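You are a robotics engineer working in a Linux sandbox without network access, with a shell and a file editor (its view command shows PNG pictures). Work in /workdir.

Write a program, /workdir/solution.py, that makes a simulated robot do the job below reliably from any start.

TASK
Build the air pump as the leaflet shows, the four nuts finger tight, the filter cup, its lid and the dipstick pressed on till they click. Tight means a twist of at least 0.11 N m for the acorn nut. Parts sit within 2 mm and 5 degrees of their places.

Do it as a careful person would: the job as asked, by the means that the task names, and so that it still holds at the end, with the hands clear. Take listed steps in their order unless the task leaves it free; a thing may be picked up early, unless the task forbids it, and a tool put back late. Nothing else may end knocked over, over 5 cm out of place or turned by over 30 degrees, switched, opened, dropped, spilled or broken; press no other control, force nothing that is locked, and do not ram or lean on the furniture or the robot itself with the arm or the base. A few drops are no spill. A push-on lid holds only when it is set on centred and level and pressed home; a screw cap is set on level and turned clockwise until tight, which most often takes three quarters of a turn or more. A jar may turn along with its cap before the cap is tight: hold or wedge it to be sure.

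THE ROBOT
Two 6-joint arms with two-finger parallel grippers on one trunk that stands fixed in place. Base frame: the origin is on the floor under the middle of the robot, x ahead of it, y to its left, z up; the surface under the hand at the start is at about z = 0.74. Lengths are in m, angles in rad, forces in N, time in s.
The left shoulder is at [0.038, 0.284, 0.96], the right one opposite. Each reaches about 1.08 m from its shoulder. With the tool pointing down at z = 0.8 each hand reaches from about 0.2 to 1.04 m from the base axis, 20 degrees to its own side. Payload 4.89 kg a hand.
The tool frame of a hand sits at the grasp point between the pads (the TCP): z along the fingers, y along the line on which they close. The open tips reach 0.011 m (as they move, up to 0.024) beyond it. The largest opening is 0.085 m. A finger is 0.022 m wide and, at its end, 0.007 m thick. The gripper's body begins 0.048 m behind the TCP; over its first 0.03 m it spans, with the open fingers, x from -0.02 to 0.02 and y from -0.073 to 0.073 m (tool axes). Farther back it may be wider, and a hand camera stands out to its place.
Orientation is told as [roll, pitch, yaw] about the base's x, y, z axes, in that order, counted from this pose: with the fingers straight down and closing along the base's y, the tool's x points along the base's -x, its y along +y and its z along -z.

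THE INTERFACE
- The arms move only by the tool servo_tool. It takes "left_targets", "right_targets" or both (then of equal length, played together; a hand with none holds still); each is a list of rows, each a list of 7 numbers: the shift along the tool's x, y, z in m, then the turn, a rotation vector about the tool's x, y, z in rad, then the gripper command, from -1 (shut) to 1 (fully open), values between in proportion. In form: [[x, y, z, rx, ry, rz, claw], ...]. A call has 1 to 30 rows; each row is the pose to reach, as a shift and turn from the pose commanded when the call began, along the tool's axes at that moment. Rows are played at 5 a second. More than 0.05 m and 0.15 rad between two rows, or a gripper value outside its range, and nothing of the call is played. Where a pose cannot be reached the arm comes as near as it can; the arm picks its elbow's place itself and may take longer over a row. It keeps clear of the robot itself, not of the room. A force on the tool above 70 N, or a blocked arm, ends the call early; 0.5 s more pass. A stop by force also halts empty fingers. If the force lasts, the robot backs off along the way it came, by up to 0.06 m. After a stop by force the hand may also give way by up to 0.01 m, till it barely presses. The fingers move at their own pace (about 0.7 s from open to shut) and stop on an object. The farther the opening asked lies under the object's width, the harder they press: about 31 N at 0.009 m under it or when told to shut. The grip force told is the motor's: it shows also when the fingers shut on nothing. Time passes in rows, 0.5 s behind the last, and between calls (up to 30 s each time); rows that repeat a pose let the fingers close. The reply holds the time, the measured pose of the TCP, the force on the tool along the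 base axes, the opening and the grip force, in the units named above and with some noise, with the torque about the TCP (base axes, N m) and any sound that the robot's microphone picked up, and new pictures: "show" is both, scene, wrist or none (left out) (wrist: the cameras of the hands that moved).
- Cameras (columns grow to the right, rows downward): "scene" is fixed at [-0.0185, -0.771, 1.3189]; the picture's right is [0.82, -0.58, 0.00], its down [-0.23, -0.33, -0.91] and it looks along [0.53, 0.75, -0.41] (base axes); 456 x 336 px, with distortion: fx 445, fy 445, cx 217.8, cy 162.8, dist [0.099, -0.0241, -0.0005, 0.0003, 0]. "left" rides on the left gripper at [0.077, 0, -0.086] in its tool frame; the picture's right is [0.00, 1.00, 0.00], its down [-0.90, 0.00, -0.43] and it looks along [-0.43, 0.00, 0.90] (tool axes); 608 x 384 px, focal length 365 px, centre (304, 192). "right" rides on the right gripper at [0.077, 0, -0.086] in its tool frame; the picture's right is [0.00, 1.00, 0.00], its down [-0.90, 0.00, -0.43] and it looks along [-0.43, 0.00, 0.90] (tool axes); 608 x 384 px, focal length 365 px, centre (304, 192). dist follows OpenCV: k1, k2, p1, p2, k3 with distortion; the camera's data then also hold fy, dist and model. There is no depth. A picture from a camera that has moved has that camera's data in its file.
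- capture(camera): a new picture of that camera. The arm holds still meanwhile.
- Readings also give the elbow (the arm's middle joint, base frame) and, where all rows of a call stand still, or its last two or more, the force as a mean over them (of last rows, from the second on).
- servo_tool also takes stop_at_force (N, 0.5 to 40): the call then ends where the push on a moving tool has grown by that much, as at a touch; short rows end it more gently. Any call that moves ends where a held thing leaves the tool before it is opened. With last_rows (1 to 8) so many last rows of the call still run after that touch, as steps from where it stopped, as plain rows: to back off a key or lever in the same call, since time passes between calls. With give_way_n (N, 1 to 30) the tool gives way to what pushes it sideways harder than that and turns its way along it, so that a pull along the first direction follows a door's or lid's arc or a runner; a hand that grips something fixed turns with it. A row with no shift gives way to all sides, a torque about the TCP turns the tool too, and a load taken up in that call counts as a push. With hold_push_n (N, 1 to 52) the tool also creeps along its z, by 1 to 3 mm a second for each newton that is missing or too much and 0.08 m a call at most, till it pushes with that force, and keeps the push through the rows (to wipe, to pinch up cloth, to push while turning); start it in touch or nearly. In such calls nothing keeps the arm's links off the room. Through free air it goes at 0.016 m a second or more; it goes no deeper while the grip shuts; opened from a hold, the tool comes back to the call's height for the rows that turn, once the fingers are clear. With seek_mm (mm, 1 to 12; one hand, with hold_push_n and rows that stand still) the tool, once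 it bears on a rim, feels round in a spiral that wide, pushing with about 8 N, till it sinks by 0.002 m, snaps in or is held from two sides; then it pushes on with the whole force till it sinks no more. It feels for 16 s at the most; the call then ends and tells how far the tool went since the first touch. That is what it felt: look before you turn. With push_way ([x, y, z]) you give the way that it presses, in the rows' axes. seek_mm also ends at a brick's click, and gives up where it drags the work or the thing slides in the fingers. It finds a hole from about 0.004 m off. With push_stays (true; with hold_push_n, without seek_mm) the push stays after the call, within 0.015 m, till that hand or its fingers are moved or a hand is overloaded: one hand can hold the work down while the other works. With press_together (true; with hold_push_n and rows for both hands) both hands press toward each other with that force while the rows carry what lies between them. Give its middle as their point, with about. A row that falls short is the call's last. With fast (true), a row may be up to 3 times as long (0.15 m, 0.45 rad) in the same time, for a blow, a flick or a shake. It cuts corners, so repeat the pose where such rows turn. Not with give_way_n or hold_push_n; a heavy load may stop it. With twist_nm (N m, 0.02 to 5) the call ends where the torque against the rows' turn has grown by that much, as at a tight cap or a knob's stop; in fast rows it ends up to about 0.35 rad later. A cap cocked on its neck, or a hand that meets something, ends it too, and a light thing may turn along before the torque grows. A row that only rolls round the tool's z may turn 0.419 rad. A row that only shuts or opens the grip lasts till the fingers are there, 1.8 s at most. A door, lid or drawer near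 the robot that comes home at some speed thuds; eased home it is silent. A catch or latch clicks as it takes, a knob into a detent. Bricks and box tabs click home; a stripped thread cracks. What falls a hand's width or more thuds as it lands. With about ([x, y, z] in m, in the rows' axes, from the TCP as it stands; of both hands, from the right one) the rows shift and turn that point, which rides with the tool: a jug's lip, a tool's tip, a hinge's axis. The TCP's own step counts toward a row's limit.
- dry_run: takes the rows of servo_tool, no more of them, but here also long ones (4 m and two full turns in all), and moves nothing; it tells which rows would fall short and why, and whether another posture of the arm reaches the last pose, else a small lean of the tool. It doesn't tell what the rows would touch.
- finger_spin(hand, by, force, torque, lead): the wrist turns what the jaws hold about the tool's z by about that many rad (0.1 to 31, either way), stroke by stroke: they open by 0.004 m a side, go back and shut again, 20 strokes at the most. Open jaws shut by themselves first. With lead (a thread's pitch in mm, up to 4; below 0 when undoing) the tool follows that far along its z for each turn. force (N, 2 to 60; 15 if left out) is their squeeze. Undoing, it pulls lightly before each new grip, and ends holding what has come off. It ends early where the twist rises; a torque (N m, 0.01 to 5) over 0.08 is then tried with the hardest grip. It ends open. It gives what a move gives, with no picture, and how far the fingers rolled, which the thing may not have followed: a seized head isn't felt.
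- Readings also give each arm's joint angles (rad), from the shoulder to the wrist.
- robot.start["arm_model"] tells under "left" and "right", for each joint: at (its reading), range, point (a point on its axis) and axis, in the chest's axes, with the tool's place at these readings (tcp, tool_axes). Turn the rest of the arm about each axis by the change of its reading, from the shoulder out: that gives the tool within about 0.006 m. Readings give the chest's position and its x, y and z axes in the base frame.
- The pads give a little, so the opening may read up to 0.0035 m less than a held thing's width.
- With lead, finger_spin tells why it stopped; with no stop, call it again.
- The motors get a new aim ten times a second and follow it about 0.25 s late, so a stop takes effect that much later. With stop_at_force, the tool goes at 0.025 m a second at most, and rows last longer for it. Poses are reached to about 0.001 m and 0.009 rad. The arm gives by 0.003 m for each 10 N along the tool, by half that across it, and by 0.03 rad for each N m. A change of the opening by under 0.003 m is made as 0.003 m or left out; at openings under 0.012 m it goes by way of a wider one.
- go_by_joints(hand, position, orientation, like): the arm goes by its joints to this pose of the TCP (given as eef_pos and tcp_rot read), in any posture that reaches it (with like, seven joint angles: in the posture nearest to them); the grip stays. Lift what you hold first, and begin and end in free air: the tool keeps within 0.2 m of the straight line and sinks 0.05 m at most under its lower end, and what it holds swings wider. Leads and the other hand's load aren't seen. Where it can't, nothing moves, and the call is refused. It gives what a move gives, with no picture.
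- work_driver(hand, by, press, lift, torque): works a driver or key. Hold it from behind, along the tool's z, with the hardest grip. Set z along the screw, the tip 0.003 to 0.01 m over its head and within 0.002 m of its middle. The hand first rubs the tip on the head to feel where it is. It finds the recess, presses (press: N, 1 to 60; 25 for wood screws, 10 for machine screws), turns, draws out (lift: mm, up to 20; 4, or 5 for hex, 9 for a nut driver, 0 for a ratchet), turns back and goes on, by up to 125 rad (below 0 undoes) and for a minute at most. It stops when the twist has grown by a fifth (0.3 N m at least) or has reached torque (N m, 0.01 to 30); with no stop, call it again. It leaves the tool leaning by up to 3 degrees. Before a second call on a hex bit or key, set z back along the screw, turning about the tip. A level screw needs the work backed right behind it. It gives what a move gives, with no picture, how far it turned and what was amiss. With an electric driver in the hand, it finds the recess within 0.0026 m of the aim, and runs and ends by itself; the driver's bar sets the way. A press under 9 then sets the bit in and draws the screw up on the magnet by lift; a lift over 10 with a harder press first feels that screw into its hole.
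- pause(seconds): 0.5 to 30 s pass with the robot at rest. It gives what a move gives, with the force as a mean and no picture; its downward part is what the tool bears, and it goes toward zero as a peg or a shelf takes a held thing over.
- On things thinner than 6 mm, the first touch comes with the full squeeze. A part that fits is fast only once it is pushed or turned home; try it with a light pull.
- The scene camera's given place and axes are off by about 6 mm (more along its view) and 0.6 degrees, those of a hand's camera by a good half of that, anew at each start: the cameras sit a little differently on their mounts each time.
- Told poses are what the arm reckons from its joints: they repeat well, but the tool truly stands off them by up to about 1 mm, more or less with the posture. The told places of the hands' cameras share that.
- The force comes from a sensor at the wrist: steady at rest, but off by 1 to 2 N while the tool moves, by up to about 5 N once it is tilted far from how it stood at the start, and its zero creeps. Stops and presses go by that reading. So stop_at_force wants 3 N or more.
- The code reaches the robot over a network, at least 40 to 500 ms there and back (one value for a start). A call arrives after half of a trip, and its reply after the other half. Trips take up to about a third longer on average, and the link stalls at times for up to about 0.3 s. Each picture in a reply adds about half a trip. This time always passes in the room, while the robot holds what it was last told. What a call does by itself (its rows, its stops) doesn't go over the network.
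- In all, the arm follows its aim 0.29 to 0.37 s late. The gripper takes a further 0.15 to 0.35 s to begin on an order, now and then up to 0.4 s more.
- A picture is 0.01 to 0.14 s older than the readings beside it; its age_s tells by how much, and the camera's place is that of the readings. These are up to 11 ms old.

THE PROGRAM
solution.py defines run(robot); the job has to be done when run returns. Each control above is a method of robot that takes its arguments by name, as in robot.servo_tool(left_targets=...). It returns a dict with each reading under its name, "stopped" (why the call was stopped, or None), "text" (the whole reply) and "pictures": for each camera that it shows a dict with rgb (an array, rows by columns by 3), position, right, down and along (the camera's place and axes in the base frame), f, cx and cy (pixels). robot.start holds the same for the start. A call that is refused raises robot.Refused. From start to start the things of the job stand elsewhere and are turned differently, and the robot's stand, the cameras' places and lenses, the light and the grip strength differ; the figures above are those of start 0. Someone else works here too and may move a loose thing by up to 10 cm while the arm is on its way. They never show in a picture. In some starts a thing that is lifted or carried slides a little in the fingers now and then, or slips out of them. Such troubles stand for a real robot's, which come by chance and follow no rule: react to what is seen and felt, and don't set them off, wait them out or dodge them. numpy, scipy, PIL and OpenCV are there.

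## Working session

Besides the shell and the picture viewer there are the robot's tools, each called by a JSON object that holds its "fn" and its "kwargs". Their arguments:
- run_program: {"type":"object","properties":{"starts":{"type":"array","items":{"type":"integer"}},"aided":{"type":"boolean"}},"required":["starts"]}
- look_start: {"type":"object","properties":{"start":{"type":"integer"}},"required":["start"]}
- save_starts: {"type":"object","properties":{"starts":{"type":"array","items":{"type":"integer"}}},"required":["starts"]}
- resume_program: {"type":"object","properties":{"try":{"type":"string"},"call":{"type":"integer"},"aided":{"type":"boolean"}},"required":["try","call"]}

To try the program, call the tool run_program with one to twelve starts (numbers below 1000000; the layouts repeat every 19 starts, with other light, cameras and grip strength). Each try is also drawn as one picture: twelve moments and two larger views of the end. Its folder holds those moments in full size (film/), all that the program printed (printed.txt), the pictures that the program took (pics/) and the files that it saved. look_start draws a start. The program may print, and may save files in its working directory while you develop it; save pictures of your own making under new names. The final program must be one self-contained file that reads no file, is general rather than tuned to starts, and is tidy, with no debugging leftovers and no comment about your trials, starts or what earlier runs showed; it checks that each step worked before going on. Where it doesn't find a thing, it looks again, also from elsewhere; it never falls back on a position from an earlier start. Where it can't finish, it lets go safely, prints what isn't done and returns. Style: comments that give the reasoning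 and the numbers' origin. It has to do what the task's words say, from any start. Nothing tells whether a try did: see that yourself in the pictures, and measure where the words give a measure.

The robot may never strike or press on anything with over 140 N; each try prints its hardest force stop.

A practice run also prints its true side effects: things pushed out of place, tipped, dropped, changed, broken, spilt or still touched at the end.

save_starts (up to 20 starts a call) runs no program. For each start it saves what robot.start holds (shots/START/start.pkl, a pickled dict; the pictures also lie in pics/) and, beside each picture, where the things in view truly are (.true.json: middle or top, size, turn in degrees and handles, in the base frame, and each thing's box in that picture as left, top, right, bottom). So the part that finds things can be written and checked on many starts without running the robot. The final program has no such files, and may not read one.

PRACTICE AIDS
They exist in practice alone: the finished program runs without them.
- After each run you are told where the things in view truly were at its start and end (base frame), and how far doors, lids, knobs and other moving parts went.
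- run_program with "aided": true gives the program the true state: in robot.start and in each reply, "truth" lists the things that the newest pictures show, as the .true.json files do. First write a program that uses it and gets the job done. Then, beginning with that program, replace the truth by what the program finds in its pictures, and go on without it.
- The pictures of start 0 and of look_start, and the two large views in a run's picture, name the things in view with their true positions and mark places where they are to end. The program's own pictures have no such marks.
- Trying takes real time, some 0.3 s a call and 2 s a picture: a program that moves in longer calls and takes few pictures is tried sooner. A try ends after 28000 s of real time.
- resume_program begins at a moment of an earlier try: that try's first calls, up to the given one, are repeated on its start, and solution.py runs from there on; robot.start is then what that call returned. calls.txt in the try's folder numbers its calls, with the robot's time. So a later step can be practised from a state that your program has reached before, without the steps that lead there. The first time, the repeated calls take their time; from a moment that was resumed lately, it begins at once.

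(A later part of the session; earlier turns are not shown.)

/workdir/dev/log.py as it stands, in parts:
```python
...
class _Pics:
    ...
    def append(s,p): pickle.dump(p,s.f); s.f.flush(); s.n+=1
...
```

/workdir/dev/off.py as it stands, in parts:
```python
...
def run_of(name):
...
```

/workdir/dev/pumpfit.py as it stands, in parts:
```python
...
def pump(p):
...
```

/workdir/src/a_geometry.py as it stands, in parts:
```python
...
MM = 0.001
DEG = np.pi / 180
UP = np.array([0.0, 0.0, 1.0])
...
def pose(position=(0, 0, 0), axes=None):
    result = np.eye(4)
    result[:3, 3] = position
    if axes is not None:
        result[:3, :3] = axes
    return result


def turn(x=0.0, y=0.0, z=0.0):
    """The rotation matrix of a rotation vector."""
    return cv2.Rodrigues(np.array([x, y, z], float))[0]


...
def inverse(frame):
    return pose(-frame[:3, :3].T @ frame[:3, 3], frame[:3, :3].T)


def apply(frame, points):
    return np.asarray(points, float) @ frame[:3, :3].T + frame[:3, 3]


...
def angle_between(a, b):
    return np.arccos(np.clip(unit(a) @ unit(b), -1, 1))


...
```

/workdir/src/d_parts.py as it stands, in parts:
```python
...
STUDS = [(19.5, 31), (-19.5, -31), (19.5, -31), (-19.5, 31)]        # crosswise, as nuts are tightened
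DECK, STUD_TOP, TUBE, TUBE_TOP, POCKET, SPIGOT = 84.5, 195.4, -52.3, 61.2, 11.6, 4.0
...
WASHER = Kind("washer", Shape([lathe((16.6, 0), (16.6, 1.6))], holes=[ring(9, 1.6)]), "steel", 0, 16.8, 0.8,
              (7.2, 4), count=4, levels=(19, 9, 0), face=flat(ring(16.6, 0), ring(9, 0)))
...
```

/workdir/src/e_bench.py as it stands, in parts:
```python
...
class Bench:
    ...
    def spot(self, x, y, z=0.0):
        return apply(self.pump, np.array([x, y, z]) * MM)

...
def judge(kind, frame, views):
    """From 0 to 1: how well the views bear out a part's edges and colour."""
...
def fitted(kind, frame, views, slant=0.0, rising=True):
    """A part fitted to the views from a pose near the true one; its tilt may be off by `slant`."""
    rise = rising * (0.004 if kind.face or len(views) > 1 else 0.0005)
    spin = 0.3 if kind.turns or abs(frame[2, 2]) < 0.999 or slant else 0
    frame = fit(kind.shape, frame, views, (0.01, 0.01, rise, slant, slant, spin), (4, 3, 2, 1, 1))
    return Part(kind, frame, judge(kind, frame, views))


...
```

```bash
cd /workdir && cat src/f_grasps.py; cat dev/t70.py
```

```text
# ---------------------------------------------------------------------------------------------
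# Choosing how to take a part and how to set it down
# ---------------------------------------------------------------------------------------------
FROM_ABOVE = np.array([[0, 1, 0], [1, 0, 0], [0, 0, -1.0]])     # the tool in a part's frame, closing along its x
STEEPEST = 64 * DEG     # a hand that leans more has its wrist on the bench


@dataclasses.dataclass
class Hold:
    """A way to hold a part: the tool's pose in the part's frame, and the opening on it."""
    tool: np.ndarray
    width: float
    cost: float
    rough: bool = False     # the part will turn in the closing fingers, so its pose there is not known
    pinch: bool = False     # the finger tips are pressed on the top that the part lies on


@dataclasses.dataclass
class Transfer:
    arm: Arm
    hold: Hold
    opening: float          # before the grip
    goal: np.ndarray        # the part's pose when it is let go
    cost: float


@dataclasses.dataclass
class Seat:
    """Where a part is to end. It meets what guides it `entry` mm above that."""
    kind: Kind
    frame: np.ndarray
    entry: float
    span: float                              # mm between finger tips that press on its top
    clicks: bool = False
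    leans: tuple = (0, 9, -9, 18, -18)       # degrees between the hand and the part's axis

    def raised(self, height):
        return shifted(self.frame, height * MM * UP)


def hold_at(waist, axes, width, across, depth, cost, **how):
    """The hold that has the waist `depth` mm from the finger tips and `across` mm off the pads' middle."""
    place = waist - axes @ (across * MM, 0, tip_reach(width * MM) - depth * MM)
    return Hold(pose(place, axes), width * MM, cost, **how)


def holds_of(kind, leans):
    """The holds of a kind with the hand at these angles (degrees) to its axis, the surest first."""
    grips = [(0, kind.width)] + ([(90, kind.crosswise)] if kind.crosswise else [])
    if kind.turns == 1:
        grips.append((180, kind.width))
    holds = []
    for (spin, width), lean, offset, rank in itertools.product(grips, leans, (0, 0.5, -0.5, 1, -1), range(len(kind.depths))):
        # Off its middle, a plate is taken farther along its edge, and a small part farther out on the pads.
        along, across = (24 * offset * kind.width / width, 0) if kind.width > 50 else (0, 5 * offset)
        holds.append(hold_at(turn(z=spin * DEG) @ (0, along * MM, kind.waist * MM), turn(z=spin * DEG) @ turn(x=lean * DEG) @ FROM_ABOVE,
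                             width, across, kind.depths[rank], 0.5 * rank + 1.5 * abs(offset) + 3 * (width > 80)))
    return sorted(holds, key=lambda hold: hold.cost)


def pinches_of(kind):
    """Holds for a thin part that lies flat on a top, good for a short way only.

    Level finger tips ride up over so low an edge. With the hand leaning a little, one corner of
    each pad gets right down to the top, and the part is taken just inside these corners.
    """
    offsets = (0, 12, -12) if kind.width > 50 else (0,)
    return [hold_at(np.array([0, offset, 0.4 + 1.5 * abs(np.sin(lean * DEG))]) * MM, turn(x=lean * DEG) @ FROM_ABOVE,
                    kind.width, -9.5 * np.sign(lean), 0, 3 + abs(offset) / 8 + abs(lean) / 8, pinch=True)
            for lean in (8, -8, 18, -18) for offset in offsets]


def rough_holds(part):
    """Holds that are not square to a part, for one that lies too close to something for a true hold."""
    kind, holds = part.kind, []
    # What the fingers may take: its corners, the height of its middle, and its width. Both in mm.
    handles = [(kind.shape.corners, kind.height / MM / 2 if part.lying and kind.height < 0.03 else kind.waist, kind.width)]
    if kind is DIPSTICK and part.lying:
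        handles.append((lathe((3.8, 0), (3.8, 8)) * MM, 3, 3.8))       # the end of its rod
    for (corners, middle, size), side, lean, cant in itertools.product(
            handles, np.arange(0, 360, 10) * DEG, np.arange(-54, 55, 9) * DEG, (0, 12, -12)):
        axes = tool_axes(side, lean) @ turn(x=cant * DEG)
        width = np.ptp(corners @ part.frame[:3, :3].T @ axes[:, 1]) / MM
        if width < min(80, 1.6 * size):
            # A leaning hand takes the part with the lower half of its pads, to keep their corners off the bench.
            holds += [hold_at(middle * MM * UP, part.frame[:3, :3].T @ axes, width, across - 7 * axes[2, 0], depth,
                              4 + width / size + abs(lean) + abs(cant) / 8 - depth / 8 + abs(across) / 5 + 2 * (size < 5), rough=True)
                      for across in (0, 5, -5) for depth in (4, 2)]
    return sorted(holds, key=lambda hold: hold.cost)


def depth_of(kind, hold):
    """How far the tool has to draw back till its finger tips are clear of the part."""
    return tip_reach(hold.width) - apply(inverse(hold.tool), kind.shape.corners)[:, 2].min()


def cheapest(arm, tools, openings, solids, bound=np.inf, origin=None):
    """The cost and number of the tool pose with least against it.

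    That is an awkward arm, a long turn from the `origin`, a leaning hand and little room. The cost
    is inf if no pose can be had at all the openings for less than `bound`.
    """
    start = None if origin is None else arm.joints(origin)
    tools = np.array(tools)
    leans = np.arccos(np.minimum(1, -tools[:, 2, 2].clip(-1)))
    # The two fingers have to reach down about equally far.
    costs = np.array([2 * lean ** 2 + 0.6 * arm.strain(tool, start) if lean < STEEPEST and abs(tool[2, 1]) < 0.25 else np.inf
                      for tool, lean in zip(tools, leans)])
    hands = [gripper_balls(round(opening, 4)) for opening in openings]
    # For each group: the least room, ample room, and the cost of lacking it. The fingers have little margin to give up.
    groups = ([(fingers, max(0, solids.slack - 1.5 * MM), 3 * MM, 0.25) for fingers, _, _ in hands]
              + [(links, 0, 12 * MM, 0.5) for _, links, _ in hands] + [(hands[0][2], 0, 12 * MM, 1.0)])
    for balls, least, ample, weight in groups:
        alive = np.flatnonzero(costs < bound)
        if len(alive):
            room = solids.clearance(moved_balls(tools[alive], balls)) - least
            costs[alive] += np.where(room < 0, np.inf, weight * np.maximum(0, 1 - room / ample))
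    for number in np.argsort(costs):
        # The arm also has to be able to come and go.
        tool = tools[number]
        if costs[number] < bound and all(
                arm.clearance(near, [], solids) > 0.005 and solids.clearance(moved_balls(near, hands[0][2])) > 0
                for near in (tool, backed(tool, 0.02), backed(tool, 0.04), shifted(tool, 0.025 * UP))):
            if arm.escape(backed(tool, 0.04), tool[2, 3] + 0.24, hands[0][2:], solids):
                return costs[number], number
    return np.inf, None


def best_pick(arm, part, hold, solids, bound):
    """The cheapest of a hold's equal turns on a part as it lies: the cost, the turned hold, the opening."""
    best = np.inf, hold, OPEN
    turned = hold.tool[None] if hold.rough else part.kind.same_turns @ hold.tool
    for margin, extra in ((6 * MM, 0), (3 * MM, 0.8))[hold.pinch:]:     # between each pad and the part, before they close
        opening = min(OPEN, hold.width + 2 * margin)
        cost, number = cheapest(arm, part.frame @ turned, (opening, hold.width), solids, min(bound, best[0]) - extra)
        if number is not None:
            best = cost + extra, dataclasses.replace(hold, tool=turned[number]), opening
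    return best


def best_place(arm, hold, goals, solids, bound=np.inf, origin=None):
    """The cheapest of some poses to let a held part go at, and its cost."""
    cost, number = cheapest(arm, goals @ hold.tool, (min(OPEN, hold.width + 7 * MM), hold.width), solids, bound, origin)
    return cost, None if number is None else goals[number]


def release_pose(arm, hold, seat, solids, origin=None):
    """The cost of bringing a part to its seat with a hold, and the lowest pose down to which the hand can go along."""
    for height in (*range(8), *range(8, 80, 4)):
        if height < max(seat.entry - 4.5, seat.entry / 2):      # far enough down its guides to drop straight
            cost, goal = best_place(arm, hold, seat.raised(height) @ seat.kind.same_turns, solids, origin=origin)
            if goal is not None:
                return cost + min(1.0, height / 8), goal
    return np.inf, None


class Planner:
    """The ways to bring one part nearer to its seat. Each gives a Transfer, or None if it cannot be done."""

    def __init__(self, bench, arms, part, seat, slack=0.0):
        self.bench, self.arms, self.seat, self.kind = bench, arms, seat, part.kind
        self.origin, self.solids = part.waist, bench.solids([part])
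        self.squeezed = bench.solids([part], slack=slack)       # what the hand keeps clear of as it takes the part

    def transfer(self, part, holds, place):
        """A cheap way to take the part with one of the holds; `place` gives the cost and pose of letting it go.

        The first arm is preferred. The surest holds come first, so the search ends after a few finds.
        """
        best, finds = Transfer(None, None, OPEN, None, np.inf), 0
        for hold, (rank, arm) in itertools.product(holds, enumerate(self.arms)):
            if hold.cost >= best.cost - 0.3 or finds == 12:
                break
            cost = hold.cost + 0.6 * rank
            pick_cost, turned, opening = best_pick(arm, part, hold, self.squeezed, best.cost - cost)
            if pick_cost < np.inf:
                place_cost, goal = place(arm, turned, part.frame @ turned.tool)
                finds += goal is not None
                if cost + pick_cost + place_cost < best.cost:
                    best = Transfer(arm, turned, opening, goal, cost + pick_cost + place_cost)
        return best if finds else None

    def spots(self):
        """Roomy spots on the bench, from which an arm can take the part on to its seat; the nearest first."""
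        def reaches(arm, point):
            return any(arm.joints(pose(point + 0.03 * UP, tool_axes(side))) is not None for side in (0, np.pi))

        seat = self.seat.frame[:3, 3]
        arms = [arm for arm in self.arms if reaches(arm, seat)]
        spots = np.array([self.bench.spot(x, y) for x in range(-170, 101, 15) for y in range(-540, 451, 15)])
        room = self.solids.distances(spots + 5 * MM * UP)[1:].min(0) - self.kind.width * MM / 2
        costs = (np.linalg.norm(spots - self.origin, axis=1) + np.linalg.norm(spots - seat, axis=1)
                 + 12 * np.maximum(0, 0.06 - room))
        chosen = []
        for index in np.argsort(costs):
            spot = spots[index]
            if (room[index] > 0.025 and len(chosen) < 12 and all(math.dist(spot, other) > 0.05 for other in chosen)
                    and any(reaches(arm, spot * 1.03) for arm in arms)):
                chosen.append(spot)
        return chosen

    def set_down(self, choices, arm, hold, origin):
        """The cost and pose of the best place on the bench; `choices` are stacks of poses, the likeliest first."""
        # A finger's corner may reach the bench first; the part then drops these last millimetres.
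        hand = moved_balls(min(choices[0] @ hold.tool, key=lambda tool: tool[2, 2]), np.vstack(gripper_balls(hold.width)))
        drop = max(0.6 * MM, self.bench.height + 0.2 * MM - (hand[:, 2] - hand[:, 3]).min())
        best = np.inf, None
        for number, goals in enumerate(choices if drop < 3.5 * MM else ()):
            extra = 0.1 * number + drop / (3 * MM)
            cost, goal = best_place(arm, hold, pose(drop * UP) @ goals, self.solids, best[0] - extra, origin)
            if goal is not None:
                best = cost + extra, shifted(goal, -drop * UP)
        return best

    def to_seat(self, part):
        holds = holds_of(self.kind, self.seat.leans)
        if self.kind is NUT:        # to be turned, it is held by two flats on the tool's axis
            holds = [hold for hold in holds if hold.width < 15 * MM and np.hypot(*hold.tool[:2, 3]) < 0.1 * MM]
        return self.transfer(part, holds, lambda arm, hold, origin: release_pose(arm, hold, self.seat, self.solids, origin))

    def leads_on(self, goal):
        """Whether a part that is put down at this pose can be taken on from there."""
        part = Part(self.kind, goal)
        return self.kind is not self.seat.kind or self.to_seat(part) or part.lying and self.to_stand(part)

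    def to_stand(self, part):
        """Puts a part where it is easily taken again: upright, on a rack if it is thin, on its side if it is upside down."""
        def distance(goals):
            return math.dist(Part(kind, goals[0]).waist[:2], self.origin[:2])

        kind = self.kind
        if kind.thin:
            holds = sorted(pinches_of(kind) + holds_of(kind, range(-63, 64, 9)), key=lambda hold: hold.cost)
            choices = sorted((rack @ kind.same_turns for rack in self.bench.racks(kind)
                              if self.solids.clearance(moved_balls(shifted(rack, 2 * MM * UP), kind.balls)) > 0), key=distance)
        else:
            # To turn a part, the hand takes it leaning one way and lets it go leaning the other way.
            leans = (135, 126, 144, 117, 108) if part.upturned else (54, 45, 36) if part.lying else (0, 9, 18, 27, 36)
            holds = holds_of(kind, sorted({*leans, *np.negative(leans)}, key=lambda lean: leans.index(abs(lean))))
            rest, turns = (ON_SIDE, kind.same_turns) if part.upturned else (UPRIGHT, [np.eye(4)])
            choices = [np.array([kind.resting(rest, spot, yaw) @ same for yaw in np.arange(0, 360, 20) * DEG for same in turns])
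                       for spot in self.spots]
        choices = [goals for goals in choices if kind is not DIPSTICK and (distance(goals) > 0.01 or part.frame[2, 2] < 0.99)]
        for _ in range(6):
            transfer = choices and self.transfer(part, holds, functools.partial(self.set_down, choices))
            if not transfer:
                break
            if self.leads_on(transfer.goal):
                return transfer
            choices = [goals for goals in choices if math.dist(goals[0][:2, 3], transfer.goal[:2, 3]) > 0.04]
        return None

    def to_open_spot(self, part):
        """Moves a part, as it rests, to where the hand has room to take it on, or just out of another one's way."""
        holds = holds_of(self.kind, range(-126, 127, 9)) + rough_holds(part)
        holds = list(itertools.islice((hold for hold in holds if any(
            best_pick(arm, part, hold, self.squeezed, np.inf)[0] < np.inf for arm in self.arms)), 60))
        # To take a lying part on, the hand leans toward its top; the easiest such postures are tried first.
        options = [(min(arm.strain(pose(spot, tool_axes(way + side * np.pi, (0.5 - side) * 80 * DEG)))
                        for arm in self.arms for side in (0, 1)) + 0.15 * number, way, spot)
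                   for number, spot in enumerate(self.spots if holds else ()) for way in np.arange(0, 360, 45) * DEG]
        for _, way, spot in sorted(options, key=lambda option: option[0])[:40]:
            goal = self.kind.resting(part.frame[:3, :3], spot, way - bearing(part.frame[:3, 2]))
            transfer = self.transfer(part, holds, functools.partial(self.set_down, [goal[None]]))
            if transfer and (self.leads_on(goal) or self.to_stand(Part(self.kind, goal))):
                return transfer
        return None
from off import *
import t64
b,P,V=run_of('029_start201'); tip=pose(b.spot(-19.5,31,STUD_TOP),b.pump[:3,:3])
print([(n,P[n]['tag']) for n in range(76,88)])
for ns in ((77,78),(78,79),(80,82),(86,85),(86,83),(86,84)):
    r=hanging(tip,[V[n] for n in ns]); print(ns,[(b.local(p.waist).round(1),round(angle_between(p.frame[:3,2],UP)/DEG),round(p.score,2)) for p in r],[ (b.local(t['centre']).round(1),t['tilt']) for t in truth_of(P[ns[0]],WASHER) if t['tilt']>20])
# false alarms: empty studs and seated washers
for ns in ((55,),(59,),(63,),(77,78),(86,85)):
  for x,y in STUDS:
    t=pose(b.spot(x,y,STUD_TOP),b.pump[:3,:3]); fr=[t@pose(axes=turn(z=s*DEG))@pose((3*MM,0,-4*MM),turn(y=58*DEG)) for s in range(0,360,30)]
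    print(round(max(fitted(WASHER,f,[V[n] for n in ns],.1).score for f in fr),2),end=' ')
  print(ns)
save(grid([crop(V[n],tip[:3,3],.02,300) for n in (77,78,79,83,84,85,86,87)],4))
```

```bash
cd /workdir && sed -n 252,280p src/g_job.py; cat src/b_arm.py
```

```text
        elif not touched and part.lying and hold.width < 18 * MM and skimming:
            # So low a part is taken by little more than the pads' corners, and every millimetre counts.
            arm.feel(-2.5 * MM * UP, 3, step=MM)
        # The pads give by up to 3.5 mm, and a part may turn in them to its narrowest.
        widths = [hold.width, *([kind.width * MM] if hold.rough else []), *([kind.crosswise * MM] if kind is NUT else [])]
        arm.grip(min(widths) - 10 * MM)
        if not (min(widths) + arm.opening) / 2 < arm.gap < max(widths) + 2 * MM:
            raise Mishap(f"the fingers did not close on the {kind.name}")
        # The pads have drawn the part to their middle.
        gripped = inverse(arm.measured) @ part.frame
        gripped[1, 3] -= apply(gripped, kind.waist * MM * UP)[1]
        self.bench.loose.remove(part)
        self.held, self.hold = part, dataclasses.replace(hold, tool=inverse(gripped), width=arm.gap)
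        self.astray, arm.load = kind, moved_balls(gripped, kind.balls)
        if hold.pinch:
            arm.move(shifted(arm.aim, 6 * MM * UP), step=0.6 * MM)
        arm.move(shifted(arm.aim, 0.025 * UP))

    def still_held(self):
        """Empty fingers close on to the opening asked, 10 mm under the part's width."""
        return self.held is not None and self.busy.gap > (self.hold.width + self.busy.opening) / 2

    def look_in_hand(self):
        """Measures how the part sits in the fingers, since it may have slid on the way."""
        arm, kind = self.busy, self.held.kind
        view = arm.picture().mask_fingers()
        arm.unloaded = np.array(arm.reading("mean force"))
        if not self.still_held():
            raise Mishap(f"the {kind.name} has slipped out of the fingers")
# ---------------------------------------------------------------------------------------------
# The arms
# ---------------------------------------------------------------------------------------------
OPEN = 0.085
# Link lengths of robot.start["arm_model"]: upper arm, forearm, the wrist's side offset, the link
# between the wrist joints, and from the last of them to the TCP.
UPPER_ARM, FOREARM, WRIST_OFFSET, WRIST_LINK, TOOL_LENGTH = 0.425, 0.392, 0.134, 0.1, 0.242
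GIVE = 0.0003       # m a newton by which the arm yields along the tool; half of that across it
# The joint ranges, less a margin that also keeps the elbow and the wrist from lying straight.
# Where they are narrower still, dry_run tells that the arm would meet itself or the trunk beyond them.
JOINT_RANGES = [(-2.0, 1.02), (-0.6, 1.9), (0.2, 2.76), (-1.1, 3.95), (0.3, 2.52), (-3.02, 3.02)]
# The hand camera's nominal place in the tool frame; its columns are right, down and along.
CAMERA_MOUNT = pose((0.0768, 0, -0.0866), turn(y=-25.45 * DEG) @ turn(z=90 * DEG))


def tip_reach(gap):
    """How far the finger tips stand beyond the TCP: each swings on a link 57.5 mm long."""
    return np.sqrt(0.0575 ** 2 - (gap / 2 - 0.0057) ** 2) - 0.033


@functools.lru_cache(maxsize=64)
def gripper_balls(gap):
    """The hand in the tool frame, in groups. The radii are the safety margins."""
    g, tip = gap / MM / 2, tip_reach(gap) / MM
    finger = np.vstack([box_balls((-11, 11), (g, g + 7.5), (tip - 38, tip), 7.6, 0.3),
                        box_balls((-8, 8), (g + 14, g + 14), (tip - 38, tip - 7), 8, 1)])
    links = np.vstack([box_balls((-19, 19), (g, g + 22), (tip - 42, tip - 42), 13, 3),
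                       box_balls((-19, 19), (g + 33, g + 33), (tip - 52, tip - 52), 10, 4),
                       box_balls((-19, 19), (47 + 0.6 * g,) * 2, (-60, -60), 10, 5),
                       box_balls((-19, 19), (60 + 0.25 * g,) * 2, (-95, -75), 10, 5)])
    inner = [rod_balls(np.array([x, 12.7, -77]) * MM, np.array([x, g + 7, tip - 44]) * MM, 6.5 * MM, 7)[2:]
             for x in (-14, 0, 14)]
    links, mirror = np.vstack([links, *inner]), np.array([1, -1, 1, 1])
    body = np.vstack([box_balls((-20, 20), (-40, 40), (-85, -63), 14, 6),
                      box_balls((-54, -35), (-18, 18), (-119, -84), 12, 7),     # the box opposite the camera
                      box_balls((66, 98), (-22, 22), (-114, -84), 12, 7),       # the camera
                      rod_balls((0.04, 0, -0.125), (0.07, 0, -0.11), 0.02, 3),  # its bracket
                      rod_balls((0, 0, -0.12), (0, 0, -0.26), 0.047, 7)])
    return [np.vstack([finger, finger * mirror]), np.vstack([links, links * mirror]), body]


class Arm:
    """One arm: its kinematics, its commanded pose and its moves."""

    def __init__(self, robot, name):
        self.robot, self.name = robot, name
        self.side = 1 if name == "left" else -1
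        # The left arm is the right one's mirror image, so one set of formulas serves both.
        self.mirror = np.diag([1.0, -self.side, 1.0, 1.0])
        shoulder = np.add(robot.start["chest position"], robot.start["arm_model"][name]["point"][0])
        self.shoulder = apply(self.mirror, shoulder)
        self.reply = robot.start
        self.offset = np.zeros(3)      # added to its readings, so that both arms agree on the pump's place
        self.mount = CAMERA_MOUNT
        self.aim = self.measured
        self.opening = self.gap
        self.sureness = 0              # free moves since the commanded pose was last unknown
        self.load = None               # balls round the held part, in the tool frame
        self.unloaded = np.zeros(3)
        self.bound_for = self.aim      # the goal of its last travel
        self.shunned = []              # goals that led to a mishap
        self.clicks = 0                # how many were heard in its moves

    def reading(self, what):
        return self.reply[f"{self.name}_{what}"]

    @property
    def measured(self):
        axes = Rotation.from_euler("xyz", self.reading("tcp_rot")).as_matrix() @ DOWNWARD
        return pose(self.offset + self.reading("eef_pos"), axes)

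    @property
    def gap(self):
        return self.reading("finger_gap")

    @property
    def hand(self):
        """Groups of balls round the hand and what it holds."""
        return gripper_balls(self.opening) + ([] if self.load is None else [self.load])

    def joints(self, tool, margin=0.0):
        """The six joint angles for a tool pose, elbow up, or None where it is out of reach."""
        tool = self.mirror @ tool @ self.mirror
        wrist = tool[:3, 3] - TOOL_LENGTH * tool[:3, 2] - self.shoulder
        radius = math.hypot(wrist[0], wrist[1])
        if radius < WRIST_OFFSET + 0.08:
            return None
        pan = bearing(wrist) - math.asin(WRIST_OFFSET / radius)
        out, across = (np.array([heading(pan), heading(pan + np.pi / 2)]) @ tool[:3, :3]).tolist()
        pitch = math.atan2(-out[2], -tool[2, 2])
        link = [math.cos(pitch) * out[axis] - math.sin(pitch) * tool[2, axis] for axis in (0, 1)]
        far = math.sqrt(radius ** 2 - WRIST_OFFSET ** 2) - WRIST_LINK * math.cos(pitch)
        high = wrist[2] + WRIST_LINK * math.sin(pitch)
        bend = (far ** 2 + high ** 2 - UPPER_ARM ** 2 - FOREARM ** 2) / (2 * UPPER_ARM * FOREARM)
        if abs(bend) >= 1:
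            return None
        elbow = math.acos(bend)
        lift = math.atan2(far, high) - math.atan2(FOREARM * math.sin(elbow), UPPER_ARM + FOREARM * bend)
        angles = (pan, lift, elbow, lift + elbow - pitch, math.acos(max(-1, min(1, across[2]))),
                  math.atan2(link[1], -link[0]))
        inside = all(low + margin < angle < high - margin for angle, (low, high) in zip(angles, JOINT_RANGES))
        return np.array(angles) if inside else None

    def forward(self, angles):
        """The tool pose at these joint angles, and balls round the forearm and the wrist."""
        pan, lift, elbow, tilt, swing, roll = angles
        out, across = heading(pan), heading(pan + np.pi / 2)

        def limb(angle):
            return math.sin(angle) * out + math.cos(angle) * UP

        pitch = lift + elbow - tilt
        link = limb(pitch + np.pi / 2)
        z = math.cos(swing) * across - math.sin(swing) * limb(pitch)
        third = -math.cos(swing) * limb(pitch) - math.sin(swing) * across
        x, y = -math.cos(roll) * link - math.sin(roll) * third, math.sin(roll) * link - math.cos(roll) * third
        bend = self.shoulder + UPPER_ARM * limb(lift)
        end = bend + FOREARM * limb(lift + elbow)
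        first = end + WRIST_OFFSET * across
        second = first + WRIST_LINK * link
        tool = pose(second + TOOL_LENGTH * z, np.array([x, y, z]).T)
        # The housing at the forearm's end stands out by 7 cm from the joint's axis.
        balls = np.vstack([rod_balls(bend, end, 0.06, 8), rod_balls(end - 0.015 * across, end + 0.015 * across, 0.076, 2),
                           rod_balls(end + 0.06 * across, first, 0.06, 3), rod_balls(first - 0.02 * link, second, 0.055, 4)])
        return self.mirror @ tool @ self.mirror, moved_balls(self.mirror, balls)

    def clearance(self, tool, hand, solids):
        """The least gap of the hand (groups of balls) and the arm to the solids; -1 if out of reach."""
        angles = self.joints(tool)
        if angles is None:
            return -1.0
        links = self.forward(angles)[1]
        # The hand must not fold back onto its own forearm either.
        body = apply(tool, [(0, 0, 0), (0, 0, -0.08), (0.08, 0, -0.1)])
        least = 1.0 if np.linalg.norm(body[:, None] - links[:10, :3], axis=2).min() > 0.12 else -1.0
        for balls in [moved_balls(tool, group) for group in hand] + [links]:
            least = min(least, solids.clearance(balls))
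            if least < -0.01:
                break
        return least

    def strain(self, tool, start=None):
        """How awkward a pose is: 0 with a level wrist and a well bent elbow.

        It is more where things went wrong before, and after a long roll from the joint angles `start`.
        """
        angles = self.joints(tool, 0.08)     # the margin leaves room for small moves from there
        if angles is None:
            return np.inf
        pan, lift, elbow, tilt, swing, roll = angles.tolist()
        tried = sum(math.dist(tool[:3, 3], other[:3, 3]) < 0.08 and np.linalg.norm(tool - other) < 0.6
                    for other in self.shunned)
        if tried > 2:
            return np.inf
        return ((lift + elbow - tilt) ** 2 + 0.5 * (swing - np.pi / 2) ** 2 + 0.03 * roll ** 2
                + 2 * max(0.0, 0.8 - elbow, pan - 0.7) + max(0.0, elbow - 2.4) + 4 * tried
                + (0 if start is None else 0.25 * abs(roll - start[5])))

    def escape(self, end, height, hand, solids):
        """The corners of a free way up to a height: upright, along the fingers, with a step aside or slanting off."""
        def free(a, b):
            return all(self.clearance(tool, hand, solids) > least for tool in line(a, b, 0.018)[1:])

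        rise = height - end[2, 3]
        if rise < MM:
            return [end]
        least = min(0.003, self.clearance(end, hand, solids) - 0.002)
        ways = [UP, -end[:3, 2] / max(0.4, -end[2, 2])]
        sides = [heading(side) for side in np.arange(8) * np.pi / 4]
        for first in [min(rise, 0.03) * way for way in ways] + [0.005 * UP + 0.035 * side for side in sides]:
            bend = shifted(end, first)
            for second in ways + [UP + 0.4 * side for side in sides] if free(end, bend) else ():
                top = shifted(bend, max(0, rise - first[2]) * second)
                if self.clearance(top, hand, solids) > 0.01 and free(bend, top):
                    return [end, bend, top]
        return None

    def path(self, start, goal, solids):
        """Legs of free poses from the start to the goal: direct if that is clear, else up, across and down."""
        def room(tool):
            return self.clearance(tool, hand, solids)

        def across(a, b):
            """A way by the joints. It keeps 12 mm off, but near its ends it may be as tight as they are."""
            first, last = self.joints(a), self.joints(b)
            length = max(np.abs(last - first) * (0.67, 0.5, 0.4, 0.25, 0.25, 0.17)) + 1e-6      # m a rad of each joint
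            ends, gone = [(end[:3, 3], room(end) - 0.002) for end in (a, b)], 0.0
            while gone < length:
                tool = self.forward(first + (last - first) * gone / length)[0]
                gap = room(tool)
                if gap < min(0.012, *(least + 0.1 * math.dist(tool[:3, 3], end) for end, least in ends)):
                    return None
                gone += max(0.003, min(gap, 0.025))     # so that not even a stud can pass unseen
            return [self.forward(angles)[0] for angles in np.linspace(first, last, int(length / 0.02) + 2)]

        if self.joints(start) is None or self.joints(goal) is None:
            return None
        hand, (low, high) = self.hand, sorted((start[2, 3], goal[2, 3]))
        heights = [low + rise for rise in (0, 0.04, 0.08, 0.13) if low + rise < high - 0.01]
        heights += [high + rise for rise in (0, 0.015, 0.03, 0.05, 0.08, 0.13, 0.18, 0.24, 0.3, 0.36) if high + rise < low + 0.4]
        for height in heights or [high]:
            up = self.escape(start, height, hand, solids)
            down = up and self.escape(goal, height, hand, solids)
            over = down and across(up[-1], down[-1])
            if over:
                return [up, over, down[::-1]]
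        return None

    def travel(self, goal, solids):
        """Goes to a pose through free air."""
        self.bound_for = goal
        legs = self.path(self.aim, goal, solids)
        if legs is None:
            # Between two awkward postures the way leads by an easy one, high over the bench.
            easy = pose((0.55, 0.25 * self.side, 1.1), DOWNWARD)
            halves = self.path(self.aim, easy, solids), self.path(easy, goal, solids)
            if None in halves:
                self.shunned += [goal] * 2
                raise Mishap(f"the {self.name} hand has no free way")
            legs = halves[0] + halves[1]
        self.move(*rows_of(legs))

    def play(self, poses, **options):
        """Plays up to 30 poses as one call and keeps track of the commanded pose."""
        back = inverse(self.aim)
        claw = float(np.clip(2 * self.opening / OPEN - 1, -1, 1))
        rows = [[*map(float, (back @ tool)[:3, 3]), *map(float, rotation_vector((back @ tool)[:3, :3])), claw]
                for tool in poses]
        self.note(self.robot.servo_tool(**{self.name + "_targets": rows}, **options))
        if not self.reply["stopped"]:
            self.aim = poses[-1]
            return False
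        # After a stop the commanded pose lies on the rows' line, as far along as the tool got.
        passed = [tool for a, b in zip([self.aim] + poses, poses) for tool in line(a, b, 0.2 * MM, 0.002)]
        here = self.measured
        self.aim = min(passed, key=lambda tool: np.linalg.norm(tool[:3, 3] - here[:3, 3])
                       + 0.01 * np.linalg.norm(tool[:3, :3] - here[:3, :3]))
        return True

    def note(self, reply):
        self.reply = reply
        self.clicks += any(sound in str(reply.get("heard")) for sound in ("snap", "click"))

    def move(self, *poses, step=0.04):
        """Straight moves that are to meet nothing."""
        rows = [tool for a, b in zip((self.aim,) + poses, poses) for tool in line(a, b, step)[1:]]
        # Twenty rows turn by less than half a turn, past which a rotation vector would flip.
        for first in range(0, len(rows), 20):
            if self.play(rows[first:first + 20]):
                self.sureness = 0
                raise Mishap(f"the {self.name} hand was stopped: {self.reply['stopped']}")
        arrived = len(line(self.aim, self.measured, 0.01, 0.06)) == 2
        self.anchor()
        if not arrived:
            raise Mishap(f"the {self.name} hand fell short")

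    def anchor(self):
        """Ties the commanded pose to the readings; for free air only, where the arm is not bent.

        The arm comes to rest on a grid of about 1 mm and 9 mrad, so one reading is a poor guess of
        the commanded pose. The readings are averaged, the more the longer nothing has upset it.
        """
        error = inverse(self.aim) @ self.measured
        if np.linalg.norm(error[:3, 3]) > 2.5 * MM or np.linalg.norm(rotation_vector(error[:3, :3])) > 0.02:
            self.sureness = 0
        self.sureness += 1
        self.aim = self.aim @ pose(error[:3, 3] * max(0.25, 1 / self.sureness),
                                   turn(*rotation_vector(error[:3, :3]) * max(0.1, 1 / self.sureness)))

    def settle(self, goal, within=0.5 * MM):
        """Goes to a pose close by, and tries up to three times for the nearest point of the grid."""
        self.move(goal)
        for _ in range(3):
            error = goal[:3, 3] - self.measured[:3, 3]
            if np.hypot(*error[:2]) < within and abs(error[2]) < 2 * within:
                break
            self.play([shifted(self.aim, 0.8 * error)])

    def feel(self, shift, force, step=4 * MM):
        """Moves in a straight line till the push has grown by `force`; tells whether it did."""
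        rows = line(self.aim, shifted(self.aim, shift), step)[1:]
        return any(self.play(rows[first:first + 30], stop_at_force=force) for first in range(0, len(rows), 30))

    def grip(self, opening):
        self.opening = float(np.clip(opening, 0, OPEN))
        self.play([self.aim])

    def force(self):
        """The force on the tool at rest."""
        self.play([self.aim] * 2)
        return np.array(self.reading("mean force"))

    def tare(self):
        """Notes what the sensor reads in free air, as that changes with the load and the hand's tilt."""
        self.unloaded = self.force()

    def ease(self, least=2.5):
        """Takes back a push of at least so many newtons, so that the hand does not spring when it lets go."""
        for _ in range(4):
            push = self.force() - self.unloaded
            if np.linalg.norm(push) < least:
                break
            along = self.aim[:3, 2]
            self.play([shifted(self.aim, 0.5 * GIVE * (push + (push @ along) * along))])
        # The arm is no longer bent, so it stands where it is told to.
        self.aim, self.sureness = pose(self.measured[:3, 3], self.aim[:3, :3]), 0

    def press(self, force, **options):
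        """Pushes straight down with a force; the push stays till it is eased."""
        aim = self.aim
        self.play([aim] * 6, hold_push_n=force, push_way=[float(part) for part in -aim[2, :3]], **options)
        self.aim = aim

    def picture(self):
        """A view from the hand's camera, once the arm has come to rest."""
        self.play([self.aim] * 2, show="wrist")
        return HandView(self.reply["pictures"][self.name], self.measured[:3, 3], self.gap, self.mount)

    def rebase(self, shift):
        self.offset = self.offset + shift
        self.aim = shifted(self.aim, shift)


def line(a, b, step, swing=0.14):
    """Poses from a to b, both included, no more than `step` and `swing` apart."""
    shift, rotation = b[:3, 3] - a[:3, 3], rotation_vector(a[:3, :3].T @ b[:3, :3])
    count = max(1, int(np.ceil(max(np.linalg.norm(shift) / step, np.linalg.norm(rotation) / swing))))
    return [pose(a[:3, 3] + share * shift, a[:3, :3] @ turn(*share * rotation))
            for share in np.linspace(0, 1, count + 1)]


def rows_of(legs):
    """The poses to play for a path, as few as the rows' limits allow."""
    corners = []
    for leg in legs:
        corners.append(leg[0])      # the lagging arm would cut the corner, so it is given a row's time here
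        for before, tool in zip(leg, leg[1:]):
            if len(line(corners[-1], tool, 0.04)) > 2 and before is not corners[-1]:
                corners.append(before)
        corners += leg[1:][-1:]
    return [tool for a, b in zip(corners, corners[1:]) for tool in line(a, b, 0.04)[1:]]
```

```bash
cd /workdir && cat > dev/t71.py <<'EOF'
from off import *
import t64
b,P,V=run_of('029_start201')
def tryit(t,views):
    fr=[t@pose(axes=turn(z=s*DEG))@pose((3*MM,0,-4*MM),turn(y=58*DEG)) for s in range(0,360,30)]
    ps=sorted([fitted(WASHER,f,views,.1) for f in fr],key=lambda p:-p.score)[:2]
    out=[]
    for p in ps:
        l=apply(inverse(t),p.waist)/MM
        out.append((round(p.score,2),[round(judge(WASHER,p.frame,[v]),2) for v in views],l.round(1).tolist(),round(angle_between(p.frame[:3,2],UP)/DEG)))
    return out
for ns in ((77,78),(78,79),(80,82),(86,85),(86,83),(86,84)):
  for x,y in STUDS:
    t=pose(b.spot(x,y,STUD_TOP),b.pump[:3,:3])
    print(ns,(x,y),tryit(t,[V[n] for n in ns])[0])
EOF
cd dev && OMP_NUM_THREADS=1 python3 t71.py
```

```text
(77, 78) (19.5, 31) (0.52, [0.66, 0.38], [-2.8, 1.7, -3.3], 58)
(77, 78) (-19.5, -31) (0.52, [0.58, 0.46], [-1.7, 2.8, -5.0], 58)
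(77, 78) (19.5, -31) (0.29, [0.0, 0.58], [-1.5, 2.7, -5.5], 57)
(77, 78) (-19.5, 31) (0.67, [0.64, 0.71], [-3.3, 1.5, -1.9], 64)
(78, 79) (19.5, 31) (0.44, [0.39, 0.48], [0.3, 4.1, -2.6], 54)
(78, 79) (-19.5, -31) (0.67, [0.62, 0.72], [2.0, 3.4, -3.3], 57)
(78, 79) (19.5, -31) (0.52, [0.54, 0.5], [-0.2, 3.5, -4.1], 58)
(78, 79) (-19.5, 31) (0.79, [0.74, 0.84], [-3.5, 1.5, -2.6], 63)
(80, 82) (19.5, 31) (0.48, [0.46, 0.5], [0.1, 3.4, -3.9], 64)
(80, 82) (-19.5, -31) (0.68, [0.68, 0.67], [-1.4, 2.2, -5.0], 67)
(80, 82) (19.5, -31) (0.68, [0.84, 0.52], [-2.1, 2.2, -5.5], 56)
(80, 82) (-19.5, 31) (0.68, [0.7, 0.66], [-3.0, 1.6, -2.4], 65)
(86, 85) (19.5, 31) (0.51, [0.5, 0.52], [-1.3, -2.8, -5.8], 57)
(86, 85) (-19.5, -31) (0.45, [0.52, 0.37], [0.3, 3.4, -4.1], 58)
(86, 85) (19.5, -31) (0.5, [0.53, 0.47], [2.3, 2.5, -4.5], 59)
(86, 85) (-19.5, 31) (0.69, [0.67, 0.7], [-2.6, 1.0, -2.9], 55)
(86, 83) (19.5, 31) (0.53, [0.35, 0.72], [-1.2, 2.7, -4.4], 66)
(86, 83) (-19.5, -31) (0.57, [0.52, 0.62], [-0.1, 3.1, -5.4], 56)
(86, 83) (19.5, -31) (0.61, [0.39, 0.83], [-3.3, 1.2, -5.1], 57)
(86, 83) (-19.5, 31) (0.65, [0.57, 0.73], [-3.2, 1.8, -2.0], 65)
(86, 84) (19.5, 31) (0.53, [0.5, 0.56], [-1.2, -2.9, -5.5], 57)
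(86, 84) (-19.5, -31) (0.49, [0.51, 0.46], [0.0, 2.7, -5.3], 60)
(86, 84) (19.5, -31) (0.53, [0.39, 0.68], [-2.7, 1.7, -3.8], 59)
(86, 84) (-19.5, 31) (0.57, [0.47, 0.66], [-3.4, 1.8, -4.1], 63)
```

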